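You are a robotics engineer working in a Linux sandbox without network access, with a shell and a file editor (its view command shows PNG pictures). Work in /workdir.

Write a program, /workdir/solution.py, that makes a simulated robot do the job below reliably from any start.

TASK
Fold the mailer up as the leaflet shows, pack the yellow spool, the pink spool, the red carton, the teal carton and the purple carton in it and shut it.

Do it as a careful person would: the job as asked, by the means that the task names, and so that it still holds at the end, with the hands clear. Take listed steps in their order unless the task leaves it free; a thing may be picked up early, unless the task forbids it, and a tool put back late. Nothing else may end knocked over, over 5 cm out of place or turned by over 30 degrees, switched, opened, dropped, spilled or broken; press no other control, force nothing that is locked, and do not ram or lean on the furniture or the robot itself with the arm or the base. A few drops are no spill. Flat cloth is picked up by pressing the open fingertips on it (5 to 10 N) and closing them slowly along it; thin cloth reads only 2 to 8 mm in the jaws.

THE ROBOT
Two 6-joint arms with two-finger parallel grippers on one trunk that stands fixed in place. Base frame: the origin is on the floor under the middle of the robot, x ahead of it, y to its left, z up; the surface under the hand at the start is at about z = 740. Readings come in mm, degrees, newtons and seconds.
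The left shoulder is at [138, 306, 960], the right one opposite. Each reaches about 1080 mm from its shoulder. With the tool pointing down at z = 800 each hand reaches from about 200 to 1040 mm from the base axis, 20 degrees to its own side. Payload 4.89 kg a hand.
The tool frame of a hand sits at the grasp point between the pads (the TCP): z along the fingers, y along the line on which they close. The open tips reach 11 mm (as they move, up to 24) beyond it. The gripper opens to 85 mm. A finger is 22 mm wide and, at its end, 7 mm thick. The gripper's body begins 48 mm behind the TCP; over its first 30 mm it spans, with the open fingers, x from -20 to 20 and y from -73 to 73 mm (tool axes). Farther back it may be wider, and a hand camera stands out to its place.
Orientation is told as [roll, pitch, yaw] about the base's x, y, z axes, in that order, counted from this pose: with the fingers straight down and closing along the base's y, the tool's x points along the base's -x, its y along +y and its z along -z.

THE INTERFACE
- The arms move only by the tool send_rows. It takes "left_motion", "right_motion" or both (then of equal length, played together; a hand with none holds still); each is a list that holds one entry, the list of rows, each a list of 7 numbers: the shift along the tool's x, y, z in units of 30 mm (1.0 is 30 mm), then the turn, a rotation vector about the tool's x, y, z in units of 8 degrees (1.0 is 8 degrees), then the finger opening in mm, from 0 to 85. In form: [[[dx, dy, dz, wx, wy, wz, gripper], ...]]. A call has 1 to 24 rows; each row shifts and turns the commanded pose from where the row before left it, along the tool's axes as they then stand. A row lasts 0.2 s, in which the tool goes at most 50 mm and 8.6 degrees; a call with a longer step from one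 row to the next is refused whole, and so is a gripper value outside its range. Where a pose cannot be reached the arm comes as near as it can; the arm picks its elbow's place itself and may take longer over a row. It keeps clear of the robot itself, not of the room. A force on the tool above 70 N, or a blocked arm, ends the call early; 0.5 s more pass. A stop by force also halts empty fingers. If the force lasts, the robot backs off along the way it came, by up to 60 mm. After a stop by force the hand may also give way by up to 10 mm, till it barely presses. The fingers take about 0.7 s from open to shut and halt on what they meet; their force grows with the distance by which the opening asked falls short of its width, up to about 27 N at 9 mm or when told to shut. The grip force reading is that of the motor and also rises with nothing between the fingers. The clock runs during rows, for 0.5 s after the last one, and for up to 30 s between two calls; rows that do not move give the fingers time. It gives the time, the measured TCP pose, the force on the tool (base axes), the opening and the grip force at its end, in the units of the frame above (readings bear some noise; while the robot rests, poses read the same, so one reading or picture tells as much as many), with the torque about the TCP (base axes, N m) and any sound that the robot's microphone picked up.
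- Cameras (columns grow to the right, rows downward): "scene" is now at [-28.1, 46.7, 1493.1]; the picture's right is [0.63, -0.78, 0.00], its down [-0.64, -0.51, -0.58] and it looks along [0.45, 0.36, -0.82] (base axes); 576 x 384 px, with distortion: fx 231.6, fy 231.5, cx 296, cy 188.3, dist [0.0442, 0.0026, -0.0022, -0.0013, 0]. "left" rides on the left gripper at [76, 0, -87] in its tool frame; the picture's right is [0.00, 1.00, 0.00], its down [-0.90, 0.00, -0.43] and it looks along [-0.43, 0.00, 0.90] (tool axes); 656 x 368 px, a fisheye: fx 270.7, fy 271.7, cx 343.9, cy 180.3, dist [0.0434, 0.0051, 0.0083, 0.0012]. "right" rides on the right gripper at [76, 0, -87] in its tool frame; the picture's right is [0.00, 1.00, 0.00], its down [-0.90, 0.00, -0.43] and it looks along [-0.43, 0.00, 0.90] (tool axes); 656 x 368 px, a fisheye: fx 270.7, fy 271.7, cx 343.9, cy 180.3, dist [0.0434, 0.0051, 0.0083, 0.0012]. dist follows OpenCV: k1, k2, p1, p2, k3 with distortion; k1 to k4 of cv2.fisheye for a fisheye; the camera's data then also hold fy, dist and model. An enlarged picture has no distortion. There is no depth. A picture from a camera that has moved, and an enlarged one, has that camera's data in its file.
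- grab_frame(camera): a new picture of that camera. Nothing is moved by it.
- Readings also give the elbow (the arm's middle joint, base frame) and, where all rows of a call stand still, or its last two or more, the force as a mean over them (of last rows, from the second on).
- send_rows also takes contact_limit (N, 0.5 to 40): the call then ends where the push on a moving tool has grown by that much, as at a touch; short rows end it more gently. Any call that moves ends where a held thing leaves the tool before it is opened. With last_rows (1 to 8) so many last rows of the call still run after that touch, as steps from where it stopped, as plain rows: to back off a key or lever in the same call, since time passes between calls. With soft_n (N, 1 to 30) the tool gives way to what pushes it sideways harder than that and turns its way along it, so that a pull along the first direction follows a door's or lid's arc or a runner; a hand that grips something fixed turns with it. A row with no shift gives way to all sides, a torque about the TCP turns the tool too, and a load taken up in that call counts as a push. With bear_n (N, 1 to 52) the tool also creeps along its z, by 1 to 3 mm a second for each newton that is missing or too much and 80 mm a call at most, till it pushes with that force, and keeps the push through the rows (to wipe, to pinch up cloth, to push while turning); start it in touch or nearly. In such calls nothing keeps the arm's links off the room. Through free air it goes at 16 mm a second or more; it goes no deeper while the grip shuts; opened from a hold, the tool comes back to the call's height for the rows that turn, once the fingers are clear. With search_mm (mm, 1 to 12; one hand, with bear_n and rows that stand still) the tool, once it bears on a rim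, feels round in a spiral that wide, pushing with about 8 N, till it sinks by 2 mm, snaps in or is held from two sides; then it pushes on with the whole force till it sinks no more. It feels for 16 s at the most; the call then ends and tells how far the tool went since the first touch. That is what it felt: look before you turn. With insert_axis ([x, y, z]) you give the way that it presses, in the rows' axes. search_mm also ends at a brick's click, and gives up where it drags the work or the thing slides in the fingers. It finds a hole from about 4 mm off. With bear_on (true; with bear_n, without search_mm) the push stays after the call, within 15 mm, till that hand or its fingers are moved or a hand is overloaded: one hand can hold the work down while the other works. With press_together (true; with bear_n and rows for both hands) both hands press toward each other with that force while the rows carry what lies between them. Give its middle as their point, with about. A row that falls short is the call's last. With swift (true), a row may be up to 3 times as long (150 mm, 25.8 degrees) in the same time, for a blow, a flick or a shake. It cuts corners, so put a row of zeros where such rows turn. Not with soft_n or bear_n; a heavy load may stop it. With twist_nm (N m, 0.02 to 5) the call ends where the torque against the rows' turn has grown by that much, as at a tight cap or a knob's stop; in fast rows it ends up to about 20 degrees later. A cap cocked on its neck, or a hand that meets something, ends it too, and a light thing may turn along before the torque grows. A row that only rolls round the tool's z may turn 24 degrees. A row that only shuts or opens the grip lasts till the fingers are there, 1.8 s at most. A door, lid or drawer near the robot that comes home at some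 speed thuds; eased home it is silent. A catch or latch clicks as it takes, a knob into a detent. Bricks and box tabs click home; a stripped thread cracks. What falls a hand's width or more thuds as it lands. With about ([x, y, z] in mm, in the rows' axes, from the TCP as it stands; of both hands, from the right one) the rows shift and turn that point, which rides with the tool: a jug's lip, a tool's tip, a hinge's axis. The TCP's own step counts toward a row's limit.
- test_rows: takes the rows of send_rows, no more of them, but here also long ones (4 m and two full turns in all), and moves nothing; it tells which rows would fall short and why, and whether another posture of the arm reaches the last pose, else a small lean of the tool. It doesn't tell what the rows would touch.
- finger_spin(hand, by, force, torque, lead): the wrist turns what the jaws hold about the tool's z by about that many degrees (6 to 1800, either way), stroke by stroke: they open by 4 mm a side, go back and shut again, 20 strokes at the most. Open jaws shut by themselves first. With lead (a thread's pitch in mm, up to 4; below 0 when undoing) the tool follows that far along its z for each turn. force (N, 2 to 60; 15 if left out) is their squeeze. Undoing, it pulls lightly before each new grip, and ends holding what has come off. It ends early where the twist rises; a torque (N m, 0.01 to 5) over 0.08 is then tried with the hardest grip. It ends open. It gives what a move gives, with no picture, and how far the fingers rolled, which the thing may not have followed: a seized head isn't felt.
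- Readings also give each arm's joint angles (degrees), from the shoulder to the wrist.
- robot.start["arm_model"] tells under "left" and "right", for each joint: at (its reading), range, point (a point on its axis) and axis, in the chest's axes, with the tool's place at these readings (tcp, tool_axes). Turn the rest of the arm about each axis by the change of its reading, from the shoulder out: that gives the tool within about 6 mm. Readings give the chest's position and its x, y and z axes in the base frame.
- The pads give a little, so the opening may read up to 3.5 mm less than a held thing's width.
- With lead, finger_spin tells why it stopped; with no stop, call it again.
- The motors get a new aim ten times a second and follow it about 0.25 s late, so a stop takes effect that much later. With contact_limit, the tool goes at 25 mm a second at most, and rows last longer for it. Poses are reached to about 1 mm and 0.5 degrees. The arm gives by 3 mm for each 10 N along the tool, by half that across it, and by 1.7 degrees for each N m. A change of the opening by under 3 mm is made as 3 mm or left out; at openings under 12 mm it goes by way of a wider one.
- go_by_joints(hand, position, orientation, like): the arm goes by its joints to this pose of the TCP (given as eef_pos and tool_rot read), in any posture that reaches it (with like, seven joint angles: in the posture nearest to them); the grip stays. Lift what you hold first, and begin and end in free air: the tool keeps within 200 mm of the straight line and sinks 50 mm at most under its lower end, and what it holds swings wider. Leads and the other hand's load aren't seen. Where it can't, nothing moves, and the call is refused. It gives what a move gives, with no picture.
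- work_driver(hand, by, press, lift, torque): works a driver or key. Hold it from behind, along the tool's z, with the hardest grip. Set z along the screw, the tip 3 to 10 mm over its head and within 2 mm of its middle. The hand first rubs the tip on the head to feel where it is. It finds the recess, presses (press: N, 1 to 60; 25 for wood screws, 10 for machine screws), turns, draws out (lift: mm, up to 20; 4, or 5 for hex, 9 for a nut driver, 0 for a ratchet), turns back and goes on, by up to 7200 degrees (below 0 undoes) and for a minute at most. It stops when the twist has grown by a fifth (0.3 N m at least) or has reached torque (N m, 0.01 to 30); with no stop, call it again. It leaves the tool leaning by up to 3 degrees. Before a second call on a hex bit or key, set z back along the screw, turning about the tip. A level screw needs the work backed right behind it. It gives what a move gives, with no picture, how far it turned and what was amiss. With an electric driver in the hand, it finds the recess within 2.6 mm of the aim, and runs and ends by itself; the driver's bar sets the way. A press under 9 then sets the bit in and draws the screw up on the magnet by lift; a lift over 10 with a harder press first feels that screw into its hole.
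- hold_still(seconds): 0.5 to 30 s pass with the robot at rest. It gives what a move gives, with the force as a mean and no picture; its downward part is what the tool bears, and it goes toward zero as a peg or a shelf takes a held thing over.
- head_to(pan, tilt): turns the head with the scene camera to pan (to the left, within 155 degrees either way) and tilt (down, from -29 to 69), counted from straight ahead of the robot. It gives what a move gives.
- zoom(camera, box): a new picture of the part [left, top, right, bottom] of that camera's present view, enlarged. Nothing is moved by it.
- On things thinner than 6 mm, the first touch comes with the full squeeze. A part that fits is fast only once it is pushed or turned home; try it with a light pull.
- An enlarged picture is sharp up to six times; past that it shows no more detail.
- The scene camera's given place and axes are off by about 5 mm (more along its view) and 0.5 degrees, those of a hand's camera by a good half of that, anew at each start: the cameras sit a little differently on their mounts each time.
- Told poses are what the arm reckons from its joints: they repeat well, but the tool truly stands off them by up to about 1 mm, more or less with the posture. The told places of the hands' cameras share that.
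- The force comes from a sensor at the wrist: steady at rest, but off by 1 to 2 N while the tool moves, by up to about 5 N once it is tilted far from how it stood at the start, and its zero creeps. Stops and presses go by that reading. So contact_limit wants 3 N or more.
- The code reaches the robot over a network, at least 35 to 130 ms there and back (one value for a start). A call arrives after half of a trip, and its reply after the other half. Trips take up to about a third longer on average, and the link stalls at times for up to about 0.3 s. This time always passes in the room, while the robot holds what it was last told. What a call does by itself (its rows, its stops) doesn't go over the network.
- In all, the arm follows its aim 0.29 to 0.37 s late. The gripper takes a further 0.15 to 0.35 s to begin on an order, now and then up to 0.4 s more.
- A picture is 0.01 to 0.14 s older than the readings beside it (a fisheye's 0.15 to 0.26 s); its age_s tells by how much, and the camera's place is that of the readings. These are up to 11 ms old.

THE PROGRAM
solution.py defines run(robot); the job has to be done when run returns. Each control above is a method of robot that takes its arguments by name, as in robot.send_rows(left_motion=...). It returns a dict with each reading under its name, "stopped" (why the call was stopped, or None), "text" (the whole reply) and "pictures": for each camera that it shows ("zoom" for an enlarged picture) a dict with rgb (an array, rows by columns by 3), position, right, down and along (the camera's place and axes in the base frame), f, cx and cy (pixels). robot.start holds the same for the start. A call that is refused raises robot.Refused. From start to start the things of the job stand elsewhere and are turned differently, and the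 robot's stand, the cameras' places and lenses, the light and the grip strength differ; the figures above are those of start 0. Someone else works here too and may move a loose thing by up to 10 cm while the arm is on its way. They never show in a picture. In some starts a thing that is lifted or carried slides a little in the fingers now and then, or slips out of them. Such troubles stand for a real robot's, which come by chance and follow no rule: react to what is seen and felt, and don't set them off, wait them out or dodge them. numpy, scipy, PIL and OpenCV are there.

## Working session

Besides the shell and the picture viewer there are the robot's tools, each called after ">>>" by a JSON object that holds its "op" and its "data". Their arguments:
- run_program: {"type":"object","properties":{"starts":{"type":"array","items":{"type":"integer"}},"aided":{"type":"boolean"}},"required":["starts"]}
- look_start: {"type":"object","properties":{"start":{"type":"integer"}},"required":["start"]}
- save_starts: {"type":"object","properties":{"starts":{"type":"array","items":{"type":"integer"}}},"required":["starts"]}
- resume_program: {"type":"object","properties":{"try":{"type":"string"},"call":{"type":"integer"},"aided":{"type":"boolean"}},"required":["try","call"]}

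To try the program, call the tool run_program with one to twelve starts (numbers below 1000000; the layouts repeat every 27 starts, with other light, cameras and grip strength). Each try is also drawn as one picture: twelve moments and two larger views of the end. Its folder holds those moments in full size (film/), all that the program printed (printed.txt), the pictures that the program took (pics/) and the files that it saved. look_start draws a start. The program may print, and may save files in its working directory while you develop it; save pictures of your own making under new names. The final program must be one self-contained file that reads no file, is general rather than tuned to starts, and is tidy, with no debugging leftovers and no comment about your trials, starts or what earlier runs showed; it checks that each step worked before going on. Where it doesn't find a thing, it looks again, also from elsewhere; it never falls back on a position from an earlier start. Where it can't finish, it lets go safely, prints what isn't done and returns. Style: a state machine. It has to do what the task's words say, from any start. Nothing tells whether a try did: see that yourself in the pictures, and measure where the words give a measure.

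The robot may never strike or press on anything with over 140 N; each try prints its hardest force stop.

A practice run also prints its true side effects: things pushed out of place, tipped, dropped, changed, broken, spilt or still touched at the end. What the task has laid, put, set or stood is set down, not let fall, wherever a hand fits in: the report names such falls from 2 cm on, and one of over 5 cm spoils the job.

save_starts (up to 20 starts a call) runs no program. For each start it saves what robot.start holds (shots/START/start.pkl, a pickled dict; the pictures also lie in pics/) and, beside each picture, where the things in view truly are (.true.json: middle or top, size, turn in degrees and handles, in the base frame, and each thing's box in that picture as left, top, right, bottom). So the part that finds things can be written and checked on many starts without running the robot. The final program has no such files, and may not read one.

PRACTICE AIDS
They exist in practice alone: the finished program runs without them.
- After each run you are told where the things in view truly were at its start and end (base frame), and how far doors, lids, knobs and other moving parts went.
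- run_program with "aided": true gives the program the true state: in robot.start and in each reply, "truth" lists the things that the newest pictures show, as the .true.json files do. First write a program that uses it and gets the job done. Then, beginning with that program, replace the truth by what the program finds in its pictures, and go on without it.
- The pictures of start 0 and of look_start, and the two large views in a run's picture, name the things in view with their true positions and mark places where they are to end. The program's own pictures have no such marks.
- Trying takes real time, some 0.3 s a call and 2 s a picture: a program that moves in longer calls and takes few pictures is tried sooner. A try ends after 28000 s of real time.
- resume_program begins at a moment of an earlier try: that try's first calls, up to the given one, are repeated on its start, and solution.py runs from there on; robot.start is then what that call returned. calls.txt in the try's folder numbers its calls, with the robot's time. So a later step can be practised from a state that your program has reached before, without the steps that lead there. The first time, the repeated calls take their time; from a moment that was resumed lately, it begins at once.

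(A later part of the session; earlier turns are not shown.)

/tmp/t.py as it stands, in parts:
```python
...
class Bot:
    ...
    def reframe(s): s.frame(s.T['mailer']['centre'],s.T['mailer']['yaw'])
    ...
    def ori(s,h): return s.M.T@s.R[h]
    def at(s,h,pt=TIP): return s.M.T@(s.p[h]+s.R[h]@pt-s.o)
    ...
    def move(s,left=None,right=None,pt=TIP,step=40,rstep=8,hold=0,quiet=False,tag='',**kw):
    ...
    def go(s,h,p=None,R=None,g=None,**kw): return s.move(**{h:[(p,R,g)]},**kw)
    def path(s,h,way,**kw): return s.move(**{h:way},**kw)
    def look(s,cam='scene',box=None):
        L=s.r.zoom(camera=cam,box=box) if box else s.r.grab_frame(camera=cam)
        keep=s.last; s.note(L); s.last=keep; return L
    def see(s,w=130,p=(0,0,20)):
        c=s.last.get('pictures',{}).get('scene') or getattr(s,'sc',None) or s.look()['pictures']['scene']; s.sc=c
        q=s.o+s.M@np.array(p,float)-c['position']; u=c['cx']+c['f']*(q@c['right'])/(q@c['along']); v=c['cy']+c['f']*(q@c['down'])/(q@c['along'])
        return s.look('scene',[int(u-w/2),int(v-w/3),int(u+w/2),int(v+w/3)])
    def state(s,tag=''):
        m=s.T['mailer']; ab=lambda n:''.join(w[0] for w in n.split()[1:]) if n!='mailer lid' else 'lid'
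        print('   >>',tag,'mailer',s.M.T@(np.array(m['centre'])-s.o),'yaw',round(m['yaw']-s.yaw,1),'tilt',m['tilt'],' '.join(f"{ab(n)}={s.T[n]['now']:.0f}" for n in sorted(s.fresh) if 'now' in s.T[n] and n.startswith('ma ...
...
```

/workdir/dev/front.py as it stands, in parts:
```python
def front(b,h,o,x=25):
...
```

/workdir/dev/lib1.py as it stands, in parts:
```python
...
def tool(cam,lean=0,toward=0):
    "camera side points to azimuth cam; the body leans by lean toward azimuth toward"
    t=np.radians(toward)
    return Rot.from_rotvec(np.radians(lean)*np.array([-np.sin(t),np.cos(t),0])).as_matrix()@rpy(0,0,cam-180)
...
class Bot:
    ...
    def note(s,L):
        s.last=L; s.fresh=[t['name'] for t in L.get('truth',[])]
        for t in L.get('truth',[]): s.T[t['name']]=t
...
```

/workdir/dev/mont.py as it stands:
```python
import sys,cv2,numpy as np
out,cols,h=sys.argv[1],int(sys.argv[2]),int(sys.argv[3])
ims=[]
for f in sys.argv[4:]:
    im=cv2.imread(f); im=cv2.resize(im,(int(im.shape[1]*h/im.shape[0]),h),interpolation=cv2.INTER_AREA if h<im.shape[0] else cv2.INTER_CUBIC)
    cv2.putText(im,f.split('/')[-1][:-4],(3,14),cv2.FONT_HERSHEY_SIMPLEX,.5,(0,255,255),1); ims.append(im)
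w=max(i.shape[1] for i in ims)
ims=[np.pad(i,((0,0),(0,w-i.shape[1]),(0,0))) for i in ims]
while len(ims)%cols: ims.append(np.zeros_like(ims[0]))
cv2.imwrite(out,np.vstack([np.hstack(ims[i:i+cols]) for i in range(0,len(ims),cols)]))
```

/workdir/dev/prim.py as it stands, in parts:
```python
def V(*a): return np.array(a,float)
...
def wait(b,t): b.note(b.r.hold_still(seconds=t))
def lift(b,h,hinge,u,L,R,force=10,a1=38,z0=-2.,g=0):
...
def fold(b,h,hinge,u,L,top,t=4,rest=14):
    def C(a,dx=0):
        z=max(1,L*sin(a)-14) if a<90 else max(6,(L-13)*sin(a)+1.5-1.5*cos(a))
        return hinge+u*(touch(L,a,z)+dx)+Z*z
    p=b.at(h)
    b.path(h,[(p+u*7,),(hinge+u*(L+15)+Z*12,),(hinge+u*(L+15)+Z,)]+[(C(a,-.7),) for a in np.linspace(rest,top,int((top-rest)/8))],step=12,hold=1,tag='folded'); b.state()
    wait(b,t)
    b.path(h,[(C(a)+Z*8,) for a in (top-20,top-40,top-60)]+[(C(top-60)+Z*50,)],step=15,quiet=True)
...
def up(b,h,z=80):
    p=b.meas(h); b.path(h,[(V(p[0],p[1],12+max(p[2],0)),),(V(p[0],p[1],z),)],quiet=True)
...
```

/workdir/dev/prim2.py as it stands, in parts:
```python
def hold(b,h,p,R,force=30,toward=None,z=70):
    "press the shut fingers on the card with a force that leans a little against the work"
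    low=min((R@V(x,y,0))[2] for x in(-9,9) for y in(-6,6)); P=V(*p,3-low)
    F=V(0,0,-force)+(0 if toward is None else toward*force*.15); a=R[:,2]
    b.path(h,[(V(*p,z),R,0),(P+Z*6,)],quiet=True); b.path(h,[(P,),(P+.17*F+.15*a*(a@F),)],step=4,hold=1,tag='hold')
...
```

>>> {"op": "resume_program", "data": {"try": "025_start14", "call": 44, "aided": true}}

```text
start 14: the program ran to its end; ended at 148 s after 28 calls; force stops 0; side effects: order box front is still touched; order box inner is still touched; picture: runs/026_start14/film.png
truly, at the start (base frame, mm): mailer middle [426.0, 31.0, 741.0], turned -87.0 degrees; yellow spool middle [546.0, 274.0, 748.0], turned 2.0 degrees; mailer inside top [428.0, 31.0, 743.0], turned -87.0 degrees; pink spool middle [309.0, 229.0, 748.0], turned -6.0 degrees; red carton middle [454.0, -235.0, 748.0], turned -16.0 degrees; teal carton middle [366.0, -307.0, 748.0], turned 8.0 degrees; purple carton middle [548.0, -317.0, 748.0], turned 27.0 degrees; leaflet middle [776.0, 353.0, 873.0], turned -92.0 degrees; mailer left lid wing middle [609.0, 155.0, 741.0], turned to 0.0 degrees (shut 90.0, open 0.0); mailer left back ear middle [515.0, 161.0, 741.0], turned to 0.0 degrees (shut 90.0, open 0.0); mailer left side middle [420.0, 156.0, 741.0], turned to 0.0 degrees (shut 90.0, open 0.0); mailer lid middle [612.0, 40.0, 741.0], turned to -0.0 degrees (shut 90.0, open 0.0); mailer back wall middle [522.0, 35.0, 741.0], turned to -0.0 degrees (shut 90.0, open 0.0); mailer lid flap middle [698.0, 44.0, 741.0], turned to 0.0 degrees (shut 90.0, open 0.0); red bead pot middle [515.0, 510.0, 753.0], turned -90.0 degrees; mailer left front ear middle [322.0, 151.0, 741.0], turned to -0.0 degrees (shut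 90.0, open 0.0)
truly, at the end (base frame, mm): mailer middle [413.0, 36.0, 816.0], turned -87.0 degrees; yellow spool middle [546.0, 274.0, 748.0], turned 2.0 degrees; mailer inside top [415.0, 36.0, 817.0], turned -87.0 degrees; pink spool middle [309.0, 229.0, 748.0], turned -6.0 degrees; red carton middle [454.0, -235.0, 748.0], turned -16.0 degrees; teal carton middle [366.0, -307.0, 748.0], turned 8.0 degrees; purple carton middle [548.0, -317.0, 748.0], turned 27.0 degrees; mailer right front ear middle [356.0, -46.0, 839.0], turned to 89.4 degrees (shut 90.0, open 0.0); mailer wall top middle [356.0, 20.0, 879.0], turned to 71.4 degrees (shut 90.0, open 0.0); mailer inner wall middle [368.0, 25.0, 858.0], turned to 75.7 degrees (shut 90.0, open 0.0); mailer left side middle [414.0, 131.0, 860.0], turned to 89.9 degrees (shut 90.0, open 0.0); mailer front wall middle [348.0, 25.0, 855.0], turned to 86.6 degrees (shut 90.0, open 0.0); mailer right side middle [424.0, -68.0, 818.0], turned to 90.0 degrees (shut 90.0, open 0.0); mailer right back ear middle [492.0, -34.0, 807.0], turned to 82.5 degrees (shut 90.0, open 0.0); mailer left back ear middle [485.0, 112.0, 838.0], turned to 82.4 degrees (shut 90.0, open 0.0); mailer back wall middle [506.0, 45.0, 795.0], turned to 1.3 degrees (shut 90.0, open 0.0)
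truly, parts that move: mailer left lid wing turns from 90 (shut) to 0 (open) degrees: 0 at the start, 0 to 0 on the way, 0 at the end; mailer left back ear turns from 90 (shut) to 0 (open) degrees: 0 at the start, -68.7 to 145 on the way, 82.4 at the end; mailer left side turns from 90 (shut) to 0 (open) degrees: 0 at the start, 0 to 157.8 on the way, 89.9 at the end; mailer lid turns from 90 (shut) to 0 (open) degrees: -0 at the start, -0 to -0 on the way, -0 at the end; mailer back wall turns from 90 (shut) to 0 (open) degrees: -0 at the start, -0 to 1.3 on the way, 1.3 at the end; mailer lid flap turns from 90 (shut) to 0 (open) degrees: 0 at the start, 0 to 0 on the way, 0 at the end; mailer left front ear turns from 90 (shut) to 0 (open) degrees: -0 at the start, -68.8 to 144.1 on the way, 89.4 at the end; mailer right side turns from 90 (shut) to 0 (open) degrees: 0 at the start, 0 to 157.7 on the way, 90 at the end
 got[10.3 21.3  7.4] F[-2.3 -0.4 30.7] w0.0 
load -4.0 18.7 lifted 118.2s r cmd[  25.  -156.4   35.1] got[  25.9 -159.8   36.7] F[  4.1 -12.2   7. ] w0.0 
   >>  mailer [0.1 1.  1. ] yaw 0.0 tilt 0 bw=0 fw=-0 iw=27 lbe=83 ls=84 rbe=83 rfe=82 rs=84 wt=22
   >>  mailer [0.1 1.  1. ] yaw 0.0 tilt 0 bw=0 fw=-0 iw=27 lbe=83 ls=84 rbe=83 rfe=82 rs=84 wt=22
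up 126.5s r cmd[ 25.  -56.5  77.2] got[ 25.2 -56.6  78.4] F[ 0.2 -2.5  2.8] w0.0 
   >>  mailer [0.1 1.  1. ] yaw 0.0 tilt 0 bw=0 fw=91 iw=21 lbe=83 ls=83 rbe=83 rfe=92 rs=83 wt=20
roll(60, 75, 90) 128.6s r cmd[ 25.  -38.8  57.1] got[ 25.2 -38.3  59.3] F[ 1.5 -1.1  6.3] w0.0 
   >>  mailer [0.1 1.  1. ] yaw 0.0 tilt 0 bw=0 fw=92 iw=27 lbe=83 ls=83 rbe=83 rfe=104 rs=83 wt=56
roll(100, 110) 129.9s r cmd[ 25.  -39.   47.6] got[ 25.3 -38.6  55.1] F[ 2.3 -3.8 19.2] w0.0 
   >>  mailer [0.1 1.  1. ] yaw 0.0 tilt 0 bw=0 fw=92 iw=43 lbe=83 ls=83 rbe=83 rfe=103 rs=83 wt=51
over 133.5s l cmd[-60. -61.  75.] got[-59.9 -60.2  75. ] F[-0.1 -0.1  0. ] w40.0 
   >>  mailer [0.1 1.  1. ] yaw 0.0 tilt 0 fw=91 iw=46 lbe=83 lfe=102 ls=85 rbe=83 rfe=102 rs=85 wt=53
on 135.8s l cmd[-60. -61.  42.] got[-59.6 -59.   44.2] F[-0.8  0.6  5.5] w40.9 
   >>  mailer [0.1 1.  1. ] yaw 0.0 tilt 0 fw=91 iw=55 lbe=83 lfe=94 ls=86 rbe=83 rfe=94 rs=86 wt=59
down 137.5s l cmd[-60. -59.  28.] got[-60.  -57.3  29.8] F[-0.5  0.2  3.9] w31.9 
   >>  mailer [0. 0. 1.] yaw 0.0 tilt 0 fw=90 iw=54 lbe=83 lfe=92 ls=88 rbe=83 rfe=92 rs=88 wt=82
down 139.4s l cmd[-60. -61.  14.] got[-60.  -59.8  16.6] F[-0.1 -1.6  5.6] w25.2 
   >>  mailer [0.1 1.  1. ] yaw 0.0 tilt 0 fw=89 iw=58 lbe=83 lfe=90 ls=90 rbe=83 rfe=90 rs=90 wt=97
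near 142.9s l cmd[-60. -67.  14.] got[-59.9 -65.5  15.8] F[-0.1 -1.5  3.1] w19.1 
   >>  mailer [-0.1 -2.   2. ] yaw 0.0 tilt 0 fw=89 iw=82 lbe=82 lfe=90 ls=90 rbe=83 rfe=90 rs=90 wt=83
pinch 144.6s l cmd[-60. -68.  14.] got[-59.7 -66.5  16. ] F[ 0.3 -1.2  2.5] w14.8 
   >>  mailer [0. 0. 2.] yaw 1.0 tilt 0 fw=89 iw=99 lbe=82 lfe=90 ls=90 rbe=83 rfe=90 rs=90 wt=73
open 146.4s l cmd[-60. -68.  14.] got[-59.9 -66.6  14.9] F[ 0.   0.3 -0.2] w30.7 
   >>  mailer [-0.3 -6.   2. ] yaw 2.0 tilt 0 fw=87 iw=81 lbe=82 lfe=90 ls=90 rbe=82 rfe=90 rs=90 wt=72
 148.0s l cmd[-60. -68. 120.] got[-60.5 -67.5 120.6] F[ 0.2  0.2 -1.5] w31.3 
   >>  mailer [ -5.8 -14.7  76. ] yaw 0.0 tilt 18 fw=87 iw=76 lbe=82 lfe=89 ls=90 rbe=82 rfe=89 rs=90 wt=71
   >>  mailer [ -5.8 -14.7  76. ] yaw 0.0 tilt 18 fw=87 iw=76 lbe=82 lfe=89 ls=90 rbe=82 rfe=89 rs=90 wt=71
```

```bash
cd /workdir; dev/pr; python dev/mont.py dev/m.png 3 330 $(ls $(ls -d runs/* | tail -1)/pics/*.png | tail -6)
```

```text
06:00:38
```

View /workdir/dev/m.png

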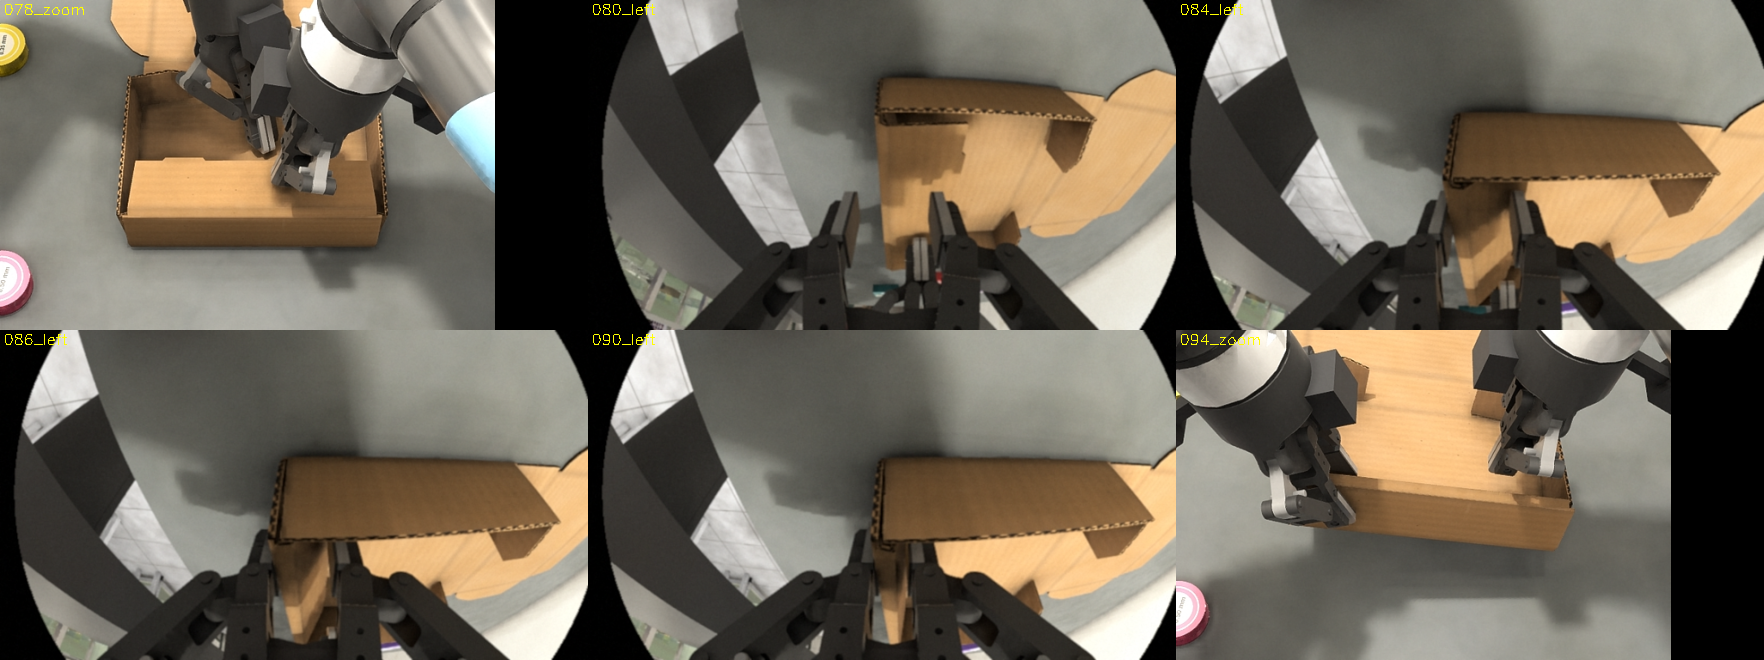

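```bash
cd /workdir; sed -n '60,72p' runs/026_start14/calls.txt | tr '\n' ';'
cat > dev/e10.py <<'E'
def run(robot):
    b=Bot(robot,(428,31),-87); b.look('left'); b.reframe(); b.state(); h,o='right','left'; b.g[o]=0
    hold(b,h,(30,-25),b.ori(h),22); b.state()
    p=b.at(o)
    for dz in(2,4,6): b.go(o,p+Z*dz,None,0,step=2,hold=2,tag=f'lift{dz}'); b.state()
    for dz in(0,-4,-8): b.go(o,p+Z*dz,None,0,step=2,hold=2,tag=f'push{dz}'); b.state()
    b.look(o); b.go(o,None,None,50,hold=2,tag='open'); b.state(); b.look(o)
E
dev/mk dev/prim.py dev/prim2.py dev/e10.py
```

```text
60 133.7 s grab_frame;61 135.8 s send_rows;62 137.5 s send_rows;63 137.7 s grab_frame;64 139.4 s send_rows;65 139.6 s grab_frame;66 140.7 s send_rows;67 142.9 s send_rows;68 144.6 s send_rows;69 144.7 s grab_frame;70 146.4 s send_rows;71 148.0 s send_rows;72 148.1 s zoom;06:01:18
```

>>> {"op": "resume_program", "data": {"try": "026_start14", "call": 69, "aided": true}}

```text
start 14: the program ran to its end; ended at 160 s after 12 calls; force stops 0; side effects: order box is still touched; picture: runs/027_start14/film.png
truly, at the start (base frame, mm): mailer middle [426.0, 31.0, 741.0], turned -87.0 degrees; yellow spool middle [546.0, 274.0, 748.0], turned 2.0 degrees; mailer inside top [428.0, 31.0, 743.0], turned -87.0 degrees; pink spool middle [309.0, 229.0, 748.0], turned -6.0 degrees; red carton middle [454.0, -235.0, 748.0], turned -16.0 degrees; teal carton middle [366.0, -307.0, 748.0], turned 8.0 degrees; purple carton middle [548.0, -317.0, 748.0], turned 27.0 degrees; leaflet middle [776.0, 353.0, 873.0], turned -92.0 degrees; mailer left lid wing middle [609.0, 155.0, 741.0], turned to 0.0 degrees (shut 90.0, open 0.0); mailer left back ear middle [515.0, 161.0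, 741.0], turned to 0.0 degrees (shut 90.0, open 0.0); mailer left side middle [420.0, 156.0, 741.0], turned to 0.0 degrees (shut 90.0, open 0.0); mailer lid middle [612.0, 40.0, 741.0], turned to -0.0 degrees (shut 90.0, open 0.0); mailer back wall middle [522.0, 35.0, 741.0], turned to -0.0 degrees (shut 90.0, open 0.0); mailer lid flap middle [698.0, 44.0, 741.0], turned to 0.0 degrees (shut 90.0, open 0.0); red bead pot middle [515.0, 510.0, 753.0], turned -90.0 degrees; mailer left front ear middle [322.0, 151.0, 741.0], turned to -0.0 degrees (shut 90.0, open 0.0)
truly, at the end (base frame, mm): mailer middle [430.0, 31.0, 741.0], turned -87.0 degrees; mailer inside top [431.0, 31.0, 743.0], turned -87.0 degrees; pink spool middle [309.0, 229.0, 748.0], turned -6.0 degrees; teal carton middle [366.0, -307.0, 748.0], turned 8.0 degrees; mailer left front ear middle [357.0, 100.0, 766.0], turned to 89.6 degrees (shut 90.0, open 0.0); mailer inner wall middle [365.0, 28.0, 768.0], turned to 104.6 degrees (shut 90.0, open 0.0); mailer right front ear middle [365.0, -45.0, 766.0], turned to 89.6 degrees (shut 90.0, open 0.0); mailer front wall middle [358.0, 27.0, 766.0], turned to 89.7 degrees (shut 90.0, open 0.0); mailer wall top middle [361.0, 27.0, 790.0], turned to 74.2 degrees (shut 90.0, open 0.0); mailer right side middle [435.0, -70.0, 766.0], turned to 90.0 degrees (shut 90.0, open 0.0); mailer left side middle [424.0, 133.0, 766.0], turned to 90.0 degrees (shut 90.0, open 0.0); mailer right back ear middle [505.0, -39.0, 765.0], turned to 82.6 degrees (shut 90.0, open 0.0); mailer back wall middle [525.0, 37.0, 741.0], turned to -0.0 degrees (shut 90.0, open 0.0); mailer left back ear middle [497.0, 110.0, 765.0], turned to 82.5 degrees (shut 90.0, open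 0.0); mailer lid middle [616.0, 42.0, 742.0], turned to 0.0 degrees (shut 90.0, open 0.0); mailer right lid wing middle [625.0, -73.0, 742.0], turned to 0.2 degrees (shut 90.0, open 0.0)
truly, parts that move: mailer left lid wing turns from 90 (shut) to 0 (open) degrees: 0 at the start, 0 to 0 on the way, 0 at the end; mailer left back ear turns from 90 (shut) to 0 (open) degrees: 0 at the start, 0 to 82.7 on the way, 82.5 at the end; mailer left side turns from 90 (shut) to 0 (open) degrees: 0 at the start, 0 to 90 on the way, 90 at the end; mailer lid turns from 90 (shut) to 0 (open) degrees: -0 at the start, -0 to -0 on the way, 0 at the end; mailer back wall turns from 90 (shut) to 0 (open) degrees: -0 at the start, -0 to 0.1 on the way, -0 at the end; mailer lid flap turns from 90 (shut) to 0 (open) degrees: 0 at the start, 0 to 0 on the way, 0 at the end; mailer left front ear turns from 90 (shut) to 0 (open) degrees: -0 at the start, -0 to 102.3 on the way, 89.6 at the end; mailer right side turns from 90 (shut) to 0 (open) degrees: 83.6 at the start, 82.9 to 90 on the way, 90 at the end
   >>  mailer [0. 0. 2.] yaw 0.0 tilt 0 fw=89 iw=99 lbe=82 lfe=90 ls=90 rbe=83 rfe=90 rs=90 wt=73
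hold 148.3s r cmd[ 29.2 -25.   -1.6] got[ 29.5 -24.7   5.3] F[ 0.8 -2.9 15.6] w0.0 
   >>  mailer [0.1 1.  1. ] yaw -1.0 tilt 0 bw=-0 fw=90 iw=109 lfe=90 ls=90 rbe=83 rfe=90 rs=90 wt=71
lift2 149.6s l cmd[-60.7 -65.4  18.1] got[-61.2 -66.1  15.5] F[-0.   2.2 -5. ] w9.6 
   >>  mailer [0.1 1.  2. ] yaw -1.0 tilt 0 bw=-0 fw=90 iw=109 lfe=90 ls=90 rbe=83 rfe=90 rs=90 wt=72
lift4 150.9s l cmd[-60.7 -65.4  20.1] got[-61.4 -66.   16.4] F[-0.2  2.3 -7.9] w9.6 
   >>  mailer [0.1 1.  2. ] yaw -1.0 tilt 0 bw=0 fw=90 iw=108 lfe=90 ls=90 rbe=83 rfe=90 rs=90 wt=72
lift6 152.3s l cmd[-60.7 -65.4  22.1] got[-61.4 -66.   17.7] F[  0.5   2.3 -10. ] w9.6 
   >>  mailer [0.1 1.  3. ] yaw -1.0 tilt 1 bw=0 fw=90 iw=108 lfe=90 ls=90 rbe=83 rfe=90 rs=90 wt=72
push0 154.0s l cmd[-60.7 -65.4  16.1] got[-61.4 -65.7  15.5] F[-0.3  1.2 -0.7] w9.6 
   >>  mailer [0.1 2.  1. ] yaw -1.0 tilt 0 bw=-0 fw=90 iw=108 lfe=90 ls=90 rbe=83 rfe=90 rs=90 wt=72
push-4 155.5s l cmd[-60.7 -65.4  12.1] got[-61.4 -65.6  15.4] F[-3.8 -3.4 16.6] w9.3 
   >>  mailer [0.1 2.  1. ] yaw -1.0 tilt 0 bw=-0 fw=90 iw=108 lfe=90 ls=90 rbe=83 rfe=90 rs=90 wt=72
push-8 157.1s l cmd[-60.7 -65.4   8.1] got[-61.4 -65.6  15.2] F[-4.  -5.6 27.6] w9.3 
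   >>  mailer [0.1 2.  1. ] yaw -1.0 tilt 0 bw=-0 fw=90 iw=107 lfe=90 ls=90 rbe=83 rfe=90 rs=90 wt=73
open 160.0s l cmd[-60.7 -65.4   8.1] got[-61.5 -65.8  15.3] F[ 0.4  0.2 -0.4] w49.9 
   >>  mailer [0.1 2.  1. ] yaw -1.0 tilt 0 bw=-0 fw=90 iw=105 lfe=90 ls=90 rbe=83 rfe=90 rs=90 wt=74
```

```bash
cd /workdir; python - <<'E'
s=open('dev/lib1.py').read()
s=s.replace("        s.last=L; s.fresh=","        snd=[l for l in L.get('text','').split('\\n') if any(w in l for w in('click','sound','thud','heard','crack','snap'))]\n        if snd: print('SOUND',snd,[k for k in L if not k.startswith(('left','right'))])\n        s.last=L; s.fresh=")
open('dev/lib1.py','w').write(s)
E
cat > dev/e10.py <<'E'
def run(robot):
    b=Bot(robot,(428,31),-87); b.look('left'); b.reframe(); b.state(); h,o='right','left'; b.g[o]=0
    for i in range(4): wait(b,.7); print(b.last['left_gripper_width'],b.last['left_gripper_force']); b.state()
    hold(b,h,(30,-25),b.ori(h),22); b.state()
    b.go(o,None,None,50,hold=2,tag='open'); b.state()
    b.go(o,b.at(o)+V(-60,0,120),hold=1); up(b,h,60); b.go(h,V(56,-10,60),tool(90,0,0)@np.eye(3) if 0 else tool(60,10,0)); b.look(h); b.look(h,[240,60,520,340]); b.state()
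E
dev/mk dev/prim.py dev/prim2.py dev/e10.py
```

```text
06:03:19
```

>>> {"op": "resume_program", "data": {"try": "026_start14", "call": 69, "aided": true}}

```text
start 14: the program ran to its end; ended at 161 s after 13 calls; force stops 0; side effects: none; picture: runs/028_start14/film.png
truly, at the start (base frame, mm): mailer middle [426.0, 31.0, 741.0], turned -87.0 degrees; yellow spool middle [546.0, 274.0, 748.0], turned 2.0 degrees; mailer inside top [428.0, 31.0, 743.0], turned -87.0 degrees; pink spool middle [309.0, 229.0, 748.0], turned -6.0 degrees; red carton middle [454.0, -235.0, 748.0], turned -16.0 degrees; teal carton middle [366.0, -307.0, 748.0], turned 8.0 degrees; purple carton middle [548.0, -317.0, 748.0], turned 27.0 degrees; leaflet middle [776.0, 353.0, 873.0], turned -92.0 degrees; mailer left lid wing middle [609.0, 155.0, 741.0], turned to 0.0 degrees (shut 90.0, open 0.0); mailer left back ear middle [515.0, 161.0, 741.0], turned to 0.0 degrees (shut 90.0, open 0.0); mailer left side middle [420.0, 156.0, 741.0], turned to 0.0 degrees (shut 90.0, open 0.0); mailer lid middle [612.0, 40.0, 741.0], turned to -0.0 degrees (shut 90.0, open 0.0); mailer back wall middle [522.0, 35.0, 741.0], turned to -0.0 degrees (shut 90.0, open 0.0); mailer lid flap middle [698.0, 44.0, 741.0], turned to 0.0 degrees (shut 90.0, open 0.0); red bead pot middle [515.0, 510.0, 753.0], turned -90.0 degrees; mailer left front ear middle [322.0, 151.0, 741.0], turned to -0.0 degrees (shut 90.0, open 0.0)
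truly, at the end (base frame, mm): mailer middle [430.0, 31.0, 742.0], turned -87.0 degrees; yellow spool middle [546.0, 274.0, 748.0], turned 2.0 degrees; mailer inside top [431.0, 31.0, 743.0], turned -87.0 degrees; pink spool middle [309.0, 229.0, 748.0], turned -6.0 degrees; red carton middle [454.0, -235.0, 748.0], turned -16.0 degrees; teal carton middle [366.0, -307.0, 748.0], turned 8.0 degrees; purple carton middle [548.0, -317.0, 748.0], turned 27.0 degrees; mailer right side middle [436.0, -70.0, 766.0], turned to 90.0 degrees (shut 90.0, open 0.0); mailer right front ear middle [366.0, -45.0, 766.0], turned to 89.6 degrees (shut 90.0, open 0.0); mailer wall top middle [361.0, 27.0, 790.0], turned to 74.5 degrees (shut 90.0, open 0.0); mailer inner wall middle [365.0, 27.0, 768.0], turned to 104.4 degrees (shut 90.0, open 0.0); mailer right back ear middle [506.0, -40.0, 765.0], turned to 82.6 degrees (shut 90.0, open 0.0); mailer front wall middle [358.0, 27.0, 766.0], turned to 89.6 degrees (shut 90.0, open 0.0); mailer back wall middle [525.0, 36.0, 742.0], turned to 0.0 degrees (shut 90.0, open 0.0); mailer left side middle [424.0, 132.0, 766.0], turned to 90.0 degrees (shut 90.0, open 0.0); mailer left back ear middle [497.0, 110.0, 765.0], turned to 82.5 degrees (shut 90.0, open 0.0)
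truly, parts that move: mailer left lid wing turns from 90 (shut) to 0 (open) degrees: 0 at the start, 0 to 0 on the way, 0 at the end; mailer left back ear turns from 90 (shut) to 0 (open) degrees: 0 at the start, 0 to 82.5 on the way, 82.5 at the end; mailer left side turns from 90 (shut) to 0 (open) degrees: 0 at the start, 0 to 90 on the way, 90 at the end; mailer lid turns from 90 (shut) to 0 (open) degrees: -0 at the start, -0 to -0 on the way, -0 at the end; mailer back wall turns from 90 (shut) to 0 (open) degrees: -0 at the start, -0 to 0.1 on the way, 0 at the end; mailer lid flap turns from 90 (shut) to 0 (open) degrees: 0 at the start, 0 to 0 on the way, 0 at the end; mailer left front ear turns from 90 (shut) to 0 (open) degrees: -0 at the start, -0 to -0 on the way, -0 at the end; mailer inner wall turns from 90 (shut) to 0 (open) degrees: 98.8 at the start, 98.8 to 109.1 on the way, 104.4 at the end
   >>  mailer [0. 0. 2.] yaw 0.0 tilt 0 bw=0 fw=89 iw=99 lbe=82 llw=0 ls=90 rbe=83 rs=90 wt=73
14.5 28.6
   >>  mailer [0. 0. 2.] yaw 0.0 tilt 0 bw=0 fw=89 iw=100 lbe=82 llw=0 ls=90 rbe=83 rs=90 wt=72
13.6 25.5
   >>  mailer [0. 0. 2.] yaw 0.0 tilt 0 bw=0 fw=89 iw=102 lbe=82 llw=0 ls=90 rbe=83 rs=90 wt=71
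10.4 15.4
   >>  mailer [0.1 1.  1. ] yaw 0.0 tilt 0 bw=0 fw=90 iw=109 lbe=82 llw=0 ls=90 rbe=83 rs=90 wt=70
10.4 14.8
   >>  mailer [0.1 1.  1. ] yaw 0.0 tilt 0 bw=0 fw=90 iw=109 lbe=82 llw=0 ls=90 rbe=83 rs=90 wt=70
hold 153.4s r cmd[ 29.2 -25.   -1.6] got[ 30.  -24.4   5.3] F[ 3.9 -3.5 16.6] w0.0 
   >>  mailer [0.1 2.  1. ] yaw -1.0 tilt 0 bw=-0 fw=90 iw=109 lbe=82 ls=90 lid=0 rbe=83 rs=90 wt=71
open 155.3s l cmd[-60.7 -65.4  16. ] got[-61.1 -66.1  15.1] F[ 0.2  0.2 -0.9] w49.9 
   >>  mailer [0.1 2.  1. ] yaw -1.0 tilt 0 bw=-0 fw=90 iw=105 lbe=82 ls=90 lid=0 rbe=83 rs=90 wt=74
 157.0s l cmd[-120.7  -65.4  136. ] got[-121.2  -65.1  134.8] F[ 0.4 -0.1 -1.2] w49.9 
 160.8s r cmd[ 56. -10.  60.] got[55.8 -9.7 60.1] F[-0.6 -0.2  0.1] w0.0 
   >>  mailer [0.1 2.  2. ] yaw -1.0 tilt 0 bw=0 fw=90 iw=104 lbe=82 ls=90 rbe=83 rfe=90 rs=90 wt=74
```

```bash
cd /workdir; python dev/mont.py dev/m.png 2 500 $(ls $(ls -d runs/* | tail -1)/pics/*.png | tail -2)
```

```text
(no output)
```

View /workdir/dev/m.png

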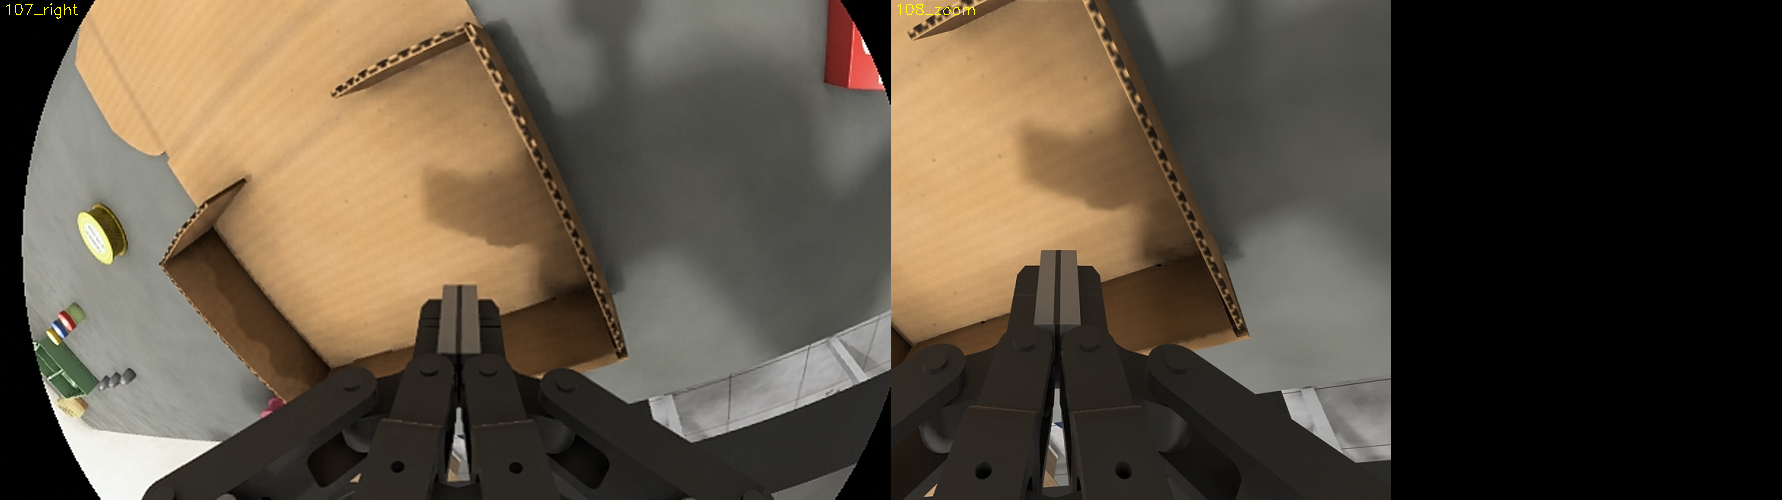

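```bash
cd /workdir; tail -1 runs/028_start14/calls.txt; cat > dev/e10.py <<'E'
def run(robot):
    b=Bot(robot,(430,31),-87); b.look('right'); b.reframe(); b.state(); h='right'
    b.path(h,[(V(20,-30,80),tool(0),0),(V(20,-63,70),),(V(20,-63,56),)],hold=1)
    for z in(52,50,48,45,42,39): b.go(h,V(20,-63,z),step=2,hold=2); b.state()
    print(b.last['text'][-400:])
    b.go(h,V(20,-63,90),hold=2); b.state()
    for n in('front wall','wall top','inner wall'):
        t=b.T.get('mailer '+n); print(t)
E
dev/mk dev/prim.py dev/prim2.py dev/e10.py
```

```text
82 161.1 s zoom
06:04:10
```

>>> {"op": "resume_program", "data": {"try": "028_start14", "call": 82, "aided": true}}

```text
start 14: the program ran to its end; ended at 175 s after 9 calls; force stops 0; side effects: none; picture: runs/029_start14/film.png
truly, at the start (base frame, mm): mailer middle [426.0, 31.0, 741.0], turned -87.0 degrees; yellow spool middle [546.0, 274.0, 748.0], turned 2.0 degrees; mailer inside top [428.0, 31.0, 743.0], turned -87.0 degrees; pink spool middle [309.0, 229.0, 748.0], turned -6.0 degrees; red carton middle [454.0, -235.0, 748.0], turned -16.0 degrees; teal carton middle [366.0, -307.0, 748.0], turned 8.0 degrees; purple carton middle [548.0, -317.0, 748.0], turned 27.0 degrees; leaflet middle [776.0, 353.0, 873.0], turned -92.0 degrees; mailer left lid wing middle [609.0, 155.0, 741.0], turned to 0.0 degrees (shut 90.0, open 0.0); mailer left back ear middle [515.0, 161.0, 741.0], turned to 0.0 degrees (shut 90.0, open 0.0); mailer left side middle [420.0, 156.0, 741.0], turned to 0.0 degrees (shut 90.0, open 0.0); mailer lid middle [612.0, 40.0, 741.0], turned to -0.0 degrees (shut 90.0, open 0.0); mailer back wall middle [522.0, 35.0, 741.0], turned to -0.0 degrees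 (shut 90.0, open 0.0); mailer lid flap middle [698.0, 44.0, 741.0], turned to 0.0 degrees (shut 90.0, open 0.0); red bead pot middle [515.0, 510.0, 753.0], turned -90.0 degrees; mailer left front ear middle [322.0, 151.0, 741.0], turned to -0.0 degrees (shut 90.0, open 0.0)
truly, at the end (base frame, mm): mailer middle [430.0, 31.0, 742.0], turned -87.0 degrees; mailer inside top [431.0, 31.0, 743.0], turned -87.0 degrees; pink spool middle [309.0, 229.0, 748.0], turned -6.0 degrees; red carton middle [454.0, -235.0, 748.0], turned -16.0 degrees; teal carton middle [366.0, -307.0, 748.0], turned 8.0 degrees; purple carton middle [548.0, -317.0, 748.0], turned 27.0 degrees; mailer wall top middle [361.0, 27.0, 789.0], turned to 93.9 degrees (shut 90.0, open 0.0); mailer inner wall middle [365.0, 27.0, 765.0], turned to 85.2 degrees (shut 90.0, open 0.0); mailer front wall middle [358.0, 27.0, 766.0], turned to 89.4 degrees (shut 90.0, open 0.0); mailer right front ear middle [366.0, -45.0, 766.0], turned to 89.6 degrees (shut 90.0, open 0.0); mailer left front ear middle [357.0, 99.0, 766.0], turned to 89.6 degrees (shut 90.0, open 0.0); mailer right side middle [436.0, -70.0, 766.0], turned to 90.0 degrees (shut 90.0, open 0.0); mailer left side middle [424.0, 132.0, 766.0], turned to 90.0 degrees (shut 90.0, open 0.0); mailer right back ear middle [505.0, -40.0, 765.0], turned to 82.6 degrees (shut 90.0, open 0.0); mailer left back ear middle [497.0, 110.0, 765.0], turned to 82.5 degrees (shut 90.0, open 0.0); mailer back wall middle [525.0, 36.0, 741.0], turned to -0.0 degrees (shut 90.0, open 0.0)
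truly, parts that move: mailer left lid wing turns from 90 (shut) to 0 (open) degrees: 0 at the start, 0 to 0 on the way, 0 at the end; mailer left back ear turns from 90 (shut) to 0 (open) degrees: 0 at the start, 0 to 82.5 on the way, 82.5 at the end; mailer left side turns from 90 (shut) to 0 (open) degrees: 0 at the start, 0 to 90 on the way, 90 at the end; mailer lid turns from 90 (shut) to 0 (open) degrees: -0 at the start, -0 to -0 on the way, -0 at the end; mailer back wall turns from 90 (shut) to 0 (open) degrees: -0 at the start, -0 to 0.1 on the way, -0 at the end; mailer lid flap turns from 90 (shut) to 0 (open) degrees: 0 at the start, 0 to 0 on the way, 0 at the end; mailer left front ear turns from 90 (shut) to 0 (open) degrees: -0 at the start, -0 to 90 on the way, 89.6 at the end; mailer inner wall turns from 90 (shut) to 0 (open) degrees: 98.8 at the start, 85.2 to 109.1 on the way, 85.2 at the end
.] yaw 0.0 tilt 0 bw=0 fw=90 iw=104 lfe=90 ls=90 rbe=83 rfe=90 rs=90 wt=74
 164.3s r cmd[ 20. -63.  56.] got[ 19.7 -63.1  56.6] F[ 0.1 -0.   0.2] w0.0 
 165.8s r cmd[ 20. -63.  52.] got[ 19.7 -62.9  52.9] F[-0.3  0.7  0.9] w0.0 
   >>  mailer [0. 0. 2.] yaw 0.0 tilt 0 fw=90 iw=104 lbe=82 lfe=90 ls=90 rbe=83 rfe=90 rs=90 wt=75
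 167.2s r cmd[ 20. -63.  50.] got[ 19.6 -62.9  51.7] F[0.3 0.4 3.6] w0.0 
   >>  mailer [0. 0. 1.] yaw 0.0 tilt 0 fw=90 iw=100 lbe=82 lfe=90 ls=90 rbe=83 rfe=90 rs=90 wt=79
SOUND ['heard: click, click'] ['stopped', 'text', 'time_s', 'chest position', 'chest axes', 'head pan, tilt', 'heard', 'truth', 'pictures']
 168.6s r cmd[ 20. -63.  48.] got[ 19.6 -62.7  51.3] F[ 1.3 -1.   7.5] w0.0 heard: click, click
   >>  mailer [0. 0. 1.] yaw 0.0 tilt 0 fw=90 iw=98 lbe=82 lfe=90 ls=90 rbe=83 rfe=90 rs=90 wt=81
 170.1s r cmd[ 20. -63.  45.] got[ 19.9 -61.8  50.6] F[ 2.3 -0.4 13.6] w0.0 
   >>  mailer [0. 0. 1.] yaw 0.0 tilt 0 fw=90 iw=98 lbe=82 lfe=90 ls=90 rbe=83 rfe=90 rs=90 wt=81
 171.6s r cmd[ 20. -63.  42.] got[ 19.5 -61.5  49.5] F[ 3.   0.2 17.8] w0.0 
   >>  mailer [0. 0. 1.] yaw 0.0 tilt 0 fw=90 iw=92 lbe=82 lfe=90 ls=90 rbe=83 rfe=90 rs=90 wt=87
 173.1s r cmd[ 20. -63.  39.] got[ 19.6 -61.3  48.6] F[ 3.8 -1.4 23.1] w0.0 
   >>  mailer [0. 0. 1.] yaw 0.0 tilt 0 fw=90 iw=85 lbe=82 lfe=90 ls=90 rbe=83 rfe=90 rs=90 wt=94

right_wrist_torque: [-0.09, 0.11, 0.02]
right_gripper_width: 0.0
right_gripper_force: 27.9
right_joint angles: [39.6, 22.0, 0.0, 117.9, 140.0, 90.3, -53.6]
right_elbow: [177.9, -312.9, 1353.9]
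right joints allow a turn about the tool's z of: [220.0, -120.0]
chest position: [-0.0, -0.1, 959.9]
chest axes: [[1.0, 0.0, 0.0003], [0.0, 1.0, 0.0001], [-0.0003, -0.0001, 1.0]]
head pan, tilt: [3.1, 58.2]
 174.7s r cmd[ 20. -63.  90.] got[ 20.  -62.7  90.3] F[ 0.1  0.1 -0.2] w0.0 
   >>  mailer [0. 0. 2.] yaw 0.0 tilt 0 fw=89 iw=85 lbe=82 lfe=90 ls=90 rbe=83 rfe=90 rs=90 wt=94
{'name': 'mailer front wall', 'centre': [358.0, 27.0, 766.0], 'moves': 'turns', 'axis': [-0.06, 1.0, 0.0], 'pivot': [358.0, 27.0, 741.0], 'now': 89.4, 'shut_open': [90.0, 0.0]}
{'name': 'mailer wall top', 'centre': [361.0, 27.0, 789.0], 'moves': 'turns', 'axis': [-0.06, 1.0, 0.0], 'pivot': [358.0, 27.0, 789.0], 'now': 93.9, 'shut_open': [90.0, 0.0]}
{'name': 'mailer inner wall', 'centre': [365.0, 27.0, 765.0], 'handles': [[365.0, 27.0, 750.0]], 'moves': 'turns', 'axis': [-0.06, 1.0, 0.0], 'pivot': [364.0, 27.0, 789.0], 'now': 85.2, 'shut_open': [90.0, 0.0]}
```

```bash
cd /workdir; tail -1 runs/029_start14/calls.txt
cat > dev/e12.py <<'E'
def run(robot):
    b=Bot(robot,(430,31),-87); b.look(); b.reframe(); b.g['left']=0
    b.move(left=[((-150,0,150),tool(-90),0),((-40,200,120),tool(-90,15,180),0)],right=[((20,-63,130),),((160,0,130),tool(-90)),((160,200,120),)],quiet=True)
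    hg,u=V(96.8,200,0),V(1,0,0)
    hold(b,'left',(-45,200),tool(-90,15,180),25,u)
    lift(b,'right',hg,u,41.2,tool(-90)); fold(b,'right',hg,u,41.2,165); up(b,'left'); b.see(150,(0,120,20)); b.state()
    b.move(left=[((-150,200,80),tool(-90),0)],right=[((45,200,80),tool(-90,15,0),0)],quiet=True)
    hold(b,'right',(40,200),tool(-90,15,0),25,-u); hg=V(-96.8,200,0)
    lift(b,'left',hg,-u,41.2,tool(-90)); fold(b,'left',hg,-u,41.2,165); up(b,'right'); b.see(150,(0,120,20)); b.state()
    Rh=tool(-110,25,-110)
    b.move(left=[((-100,150,110),),((0,160,90),Rh,0)],right=[((120,260,110),),((0,310,90),tool(0),0)],quiet=True)
    hg,u=V(0,252.6,0),V(0,1,0)
    hold(b,'left',(0,160),Rh,32,u)
    lift(b,'right',hg,u,40.4,tool(0),force=14); fold(b,'right',hg,u,40.4,165); up(b,'left'); b.see(150,(0,120,20)); b.state()
E
dev/mk dev/prim.py dev/prim2.py dev/e12.py
```

```text
91 174.7 s send_rows
06:06:33
```

>>> {"op": "resume_program", "data": {"try": "029_start14", "call": 91, "aided": true}}

```text
start 14: the program ran to its end; ended at 260 s after 39 calls; force stops 0; side effects: none; picture: runs/030_start14/film.png
truly, at the start (base frame, mm): mailer middle [426.0, 31.0, 741.0], turned -87.0 degrees; yellow spool middle [546.0, 274.0, 748.0], turned 2.0 degrees; mailer inside top [428.0, 31.0, 743.0], turned -87.0 degrees; pink spool middle [309.0, 229.0, 748.0], turned -6.0 degrees; red carton middle [454.0, -235.0, 748.0], turned -16.0 degrees; teal carton middle [366.0, -307.0, 748.0], turned 8.0 degrees; purple carton middle [548.0, -317.0, 748.0], turned 27.0 degrees; leaflet middle [776.0, 353.0, 873.0], turned -92.0 degrees; mailer left lid wing middle [609.0, 155.0, 741.0], turned to 0.0 degrees (shut 90.0, open 0.0); mailer left back ear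 middle [515.0, 161.0, 741.0], turned to 0.0 degrees (shut 90.0, open 0.0); mailer left side middle [420.0, 156.0, 741.0], turned to 0.0 degrees (shut 90.0, open 0.0); mailer lid middle [612.0, 40.0, 741.0], turned to -0.0 degrees (shut 90.0, open 0.0); mailer back wall middle [522.0, 35.0, 741.0], turned to -0.0 degrees (shut 90.0, open 0.0); mailer lid flap middle [698.0, 44.0, 741.0], turned to 0.0 degrees (shut 90.0, open 0.0); red bead pot middle [515.0, 510.0, 753.0], turned -90.0 degrees; mailer left front ear middle [322.0, 151.0, 741.0], turned to -0.0 degrees (shut 90.0, open 0.0)
truly, at the end (base frame, mm): mailer middle [432.0, 31.0, 742.0], turned -87.0 degrees; yellow spool middle [546.0, 274.0, 748.0], turned 2.0 degrees; mailer inside top [434.0, 31.0, 743.0], turned -87.0 degrees; pink spool middle [309.0, 229.0, 748.0], turned -6.0 degrees; red carton middle [454.0, -235.0, 748.0], turned -16.0 degrees; teal carton middle [366.0, -307.0, 748.0], turned 8.0 degrees; purple carton middle [548.0, -317.0, 748.0], turned 27.0 degrees; mailer lid flap middle [683.0, 43.0, 761.0], turned to 94.1 degrees (shut 90.0, open 0.0); mailer lid middle [618.0, 40.0, 741.0], turned to 0.0 degrees (shut 90.0, open 0.0); mailer back wall middle [528.0, 35.0, 742.0], turned to -0.0 degrees (shut 90.0, open 0.0); mailer left back ear middle [500.0, 109.0, 766.0], turned to 82.5 degrees (shut 90.0, open 0.0); mailer left lid wing middle [616.0, 136.0, 760.0], turned to 93.1 degrees (shut 90.0, open 0.0); mailer right back ear middle [508.0, -40.0, 765.0], turned to 82.6 degrees (shut 90.0, open 0.0); mailer right lid wing middle [627.0, -74.0, 744.0], turned to 8.9 degrees (shut 90.0, open 0.0); mailer left side middle [427.0, 132.0, 766.0], turned to 90.0 degrees (shut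 90.0, open 0.0); mailer right side middle [437.0, -71.0, 766.0], turned to 90.0 degrees (shut 90.0, open 0.0)
truly, parts that move: mailer left lid wing turns from 90 (shut) to 0 (open) degrees: 0 at the start, 0 to 159.9 on the way, 93.1 at the end; mailer left back ear turns from 90 (shut) to 0 (open) degrees: 0 at the start, 0 to 82.5 on the way, 82.5 at the end; mailer left side turns from 90 (shut) to 0 (open) degrees: 0 at the start, 0 to 90 on the way, 90 at the end; mailer lid turns from 90 (shut) to 0 (open) degrees: -0 at the start, -0 to -0 on the way, 0 at the end; mailer back wall turns from 90 (shut) to 0 (open) degrees: -0 at the start, -0 to -0 on the way, -0 at the end; mailer lid flap turns from 90 (shut) to 0 (open) degrees: 0 at the start, 0 to 161.7 on the way, 94.1 at the end; mailer left front ear turns from 90 (shut) to 0 (open) degrees: -0 at the start, -0 to -0 on the way, -0 at the end; mailer right side turns from 90 (shut) to 0 (open) degrees: 90 at the start, 90 to 90 on the way, 90 at the end
hold 182.8s l cmd[-43.4 200.   -3.3] got[-44.2 200.2   3.1] F[-4.3 -3.8 14.5] w0.0 
load -6.6 8.5 lifted 191.4s r cmd[130.6 200.   19.4] got[135.9 200.2  18.8] F[10.4  0.4  0.6] w0.0 
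   >>  mailer [0. 0. 2.] yaw 0.0 tilt 0 bw=-0 lbe=82 llw=0 ls=90 lid=0 lf=0 rbe=83 rlw=28 rs=90
folded 196.7s r cmd[ 75.7 200.   10.2] got[ 76.2 199.6  10. ] F[0.1 0.4 0.2] w0.0 
   >>  mailer [0. 0. 2.] yaw 0.0 tilt 0 bw=-0 lbe=82 llw=0 ls=90 lid=0 lf=0 rbe=83 rlw=9 rs=90
   >>  mailer [0. 0. 2.] yaw 0.0 tilt 0 bw=-0 lbe=82 llw=0 ls=90 lid=0 lf=0 rbe=83 rlw=9 rs=90
hold 209.6s r cmd[ 38.4 200.   -3.3] got[ 40.6 200.1   3. ] F[ 4.1 -3.9 15.6] w0.0 
load -3.7 8.9 lifted 216.9s l cmd[-132.9  200.    21.1] got[-136.3  200.9   21.2] F[-10.7   0.3   1.3] w0.0 
   >>  mailer [0.1 1.  2. ] yaw 0.0 tilt 0 bw=-0 lbe=82 llw=32 ls=90 lid=0 lf=0 rbe=83 rlw=9 rs=90
folded 222.2s l cmd[-75.7 200.   10.2] got[-76.  200.7  12.2] F[-3.5 -0.4  3. ] w0.0 
   >>  mailer [0.1 1.  2. ] yaw 0.0 tilt 0 bw=-0 lbe=82 llw=160 ls=90 lid=0 lf=0 rbe=83 rlw=9 rs=90
   >>  mailer [0.1 1.  2. ] yaw 0.0 tilt 0 bw=-0 lbe=82 llw=93 ls=90 lid=0 lf=0 rbe=83 rlw=9 rs=90
hold 237.7s l cmd[  0.7 162.7  -2.8] got[  0.4 161.1   7.2] F[-5.2 -6.2 21.7] w0.0 
load -4.8 13.6 lifted 245.1s r cmd[  0.  287.1  19.9] got[  2.  291.5  22.8] F[-0.6 13.2  3.6] w0.0 
   >>  mailer [0.1 2.  2. ] yaw 0.0 tilt 0 bw=-0 lbe=82 llw=93 ls=90 lid=0 lf=36 rbe=83 rlw=9 rs=90
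folded 250.4s r cmd[  0.  232.3  10. ] got[  1.7 233.2  11.5] F[0.3 2.7 3.3] w0.0 
   >>  mailer [0.1 2.  2. ] yaw 0.0 tilt 0 bw=-0 lbe=82 llw=93 ls=90 lid=0 lf=161 rbe=83 rlw=9 rs=90
   >>  mailer [0.1 2.  2. ] yaw 0.0 tilt 0 bw=-0 lbe=82 llw=93 ls=90 lid=0 lf=94 rbe=83 rlw=9 rs=90
```

```bash
cd /workdir; dev/pr; tail -1 $(ls -d runs/* | tail -1)/calls.txt; python dev/mont.py dev/m.png 3 330 $(ls $(ls -d runs/* | tail -1)/pics/*.png | tail -3)
```

```text
06:08:49
130 259.6 s zoom
```

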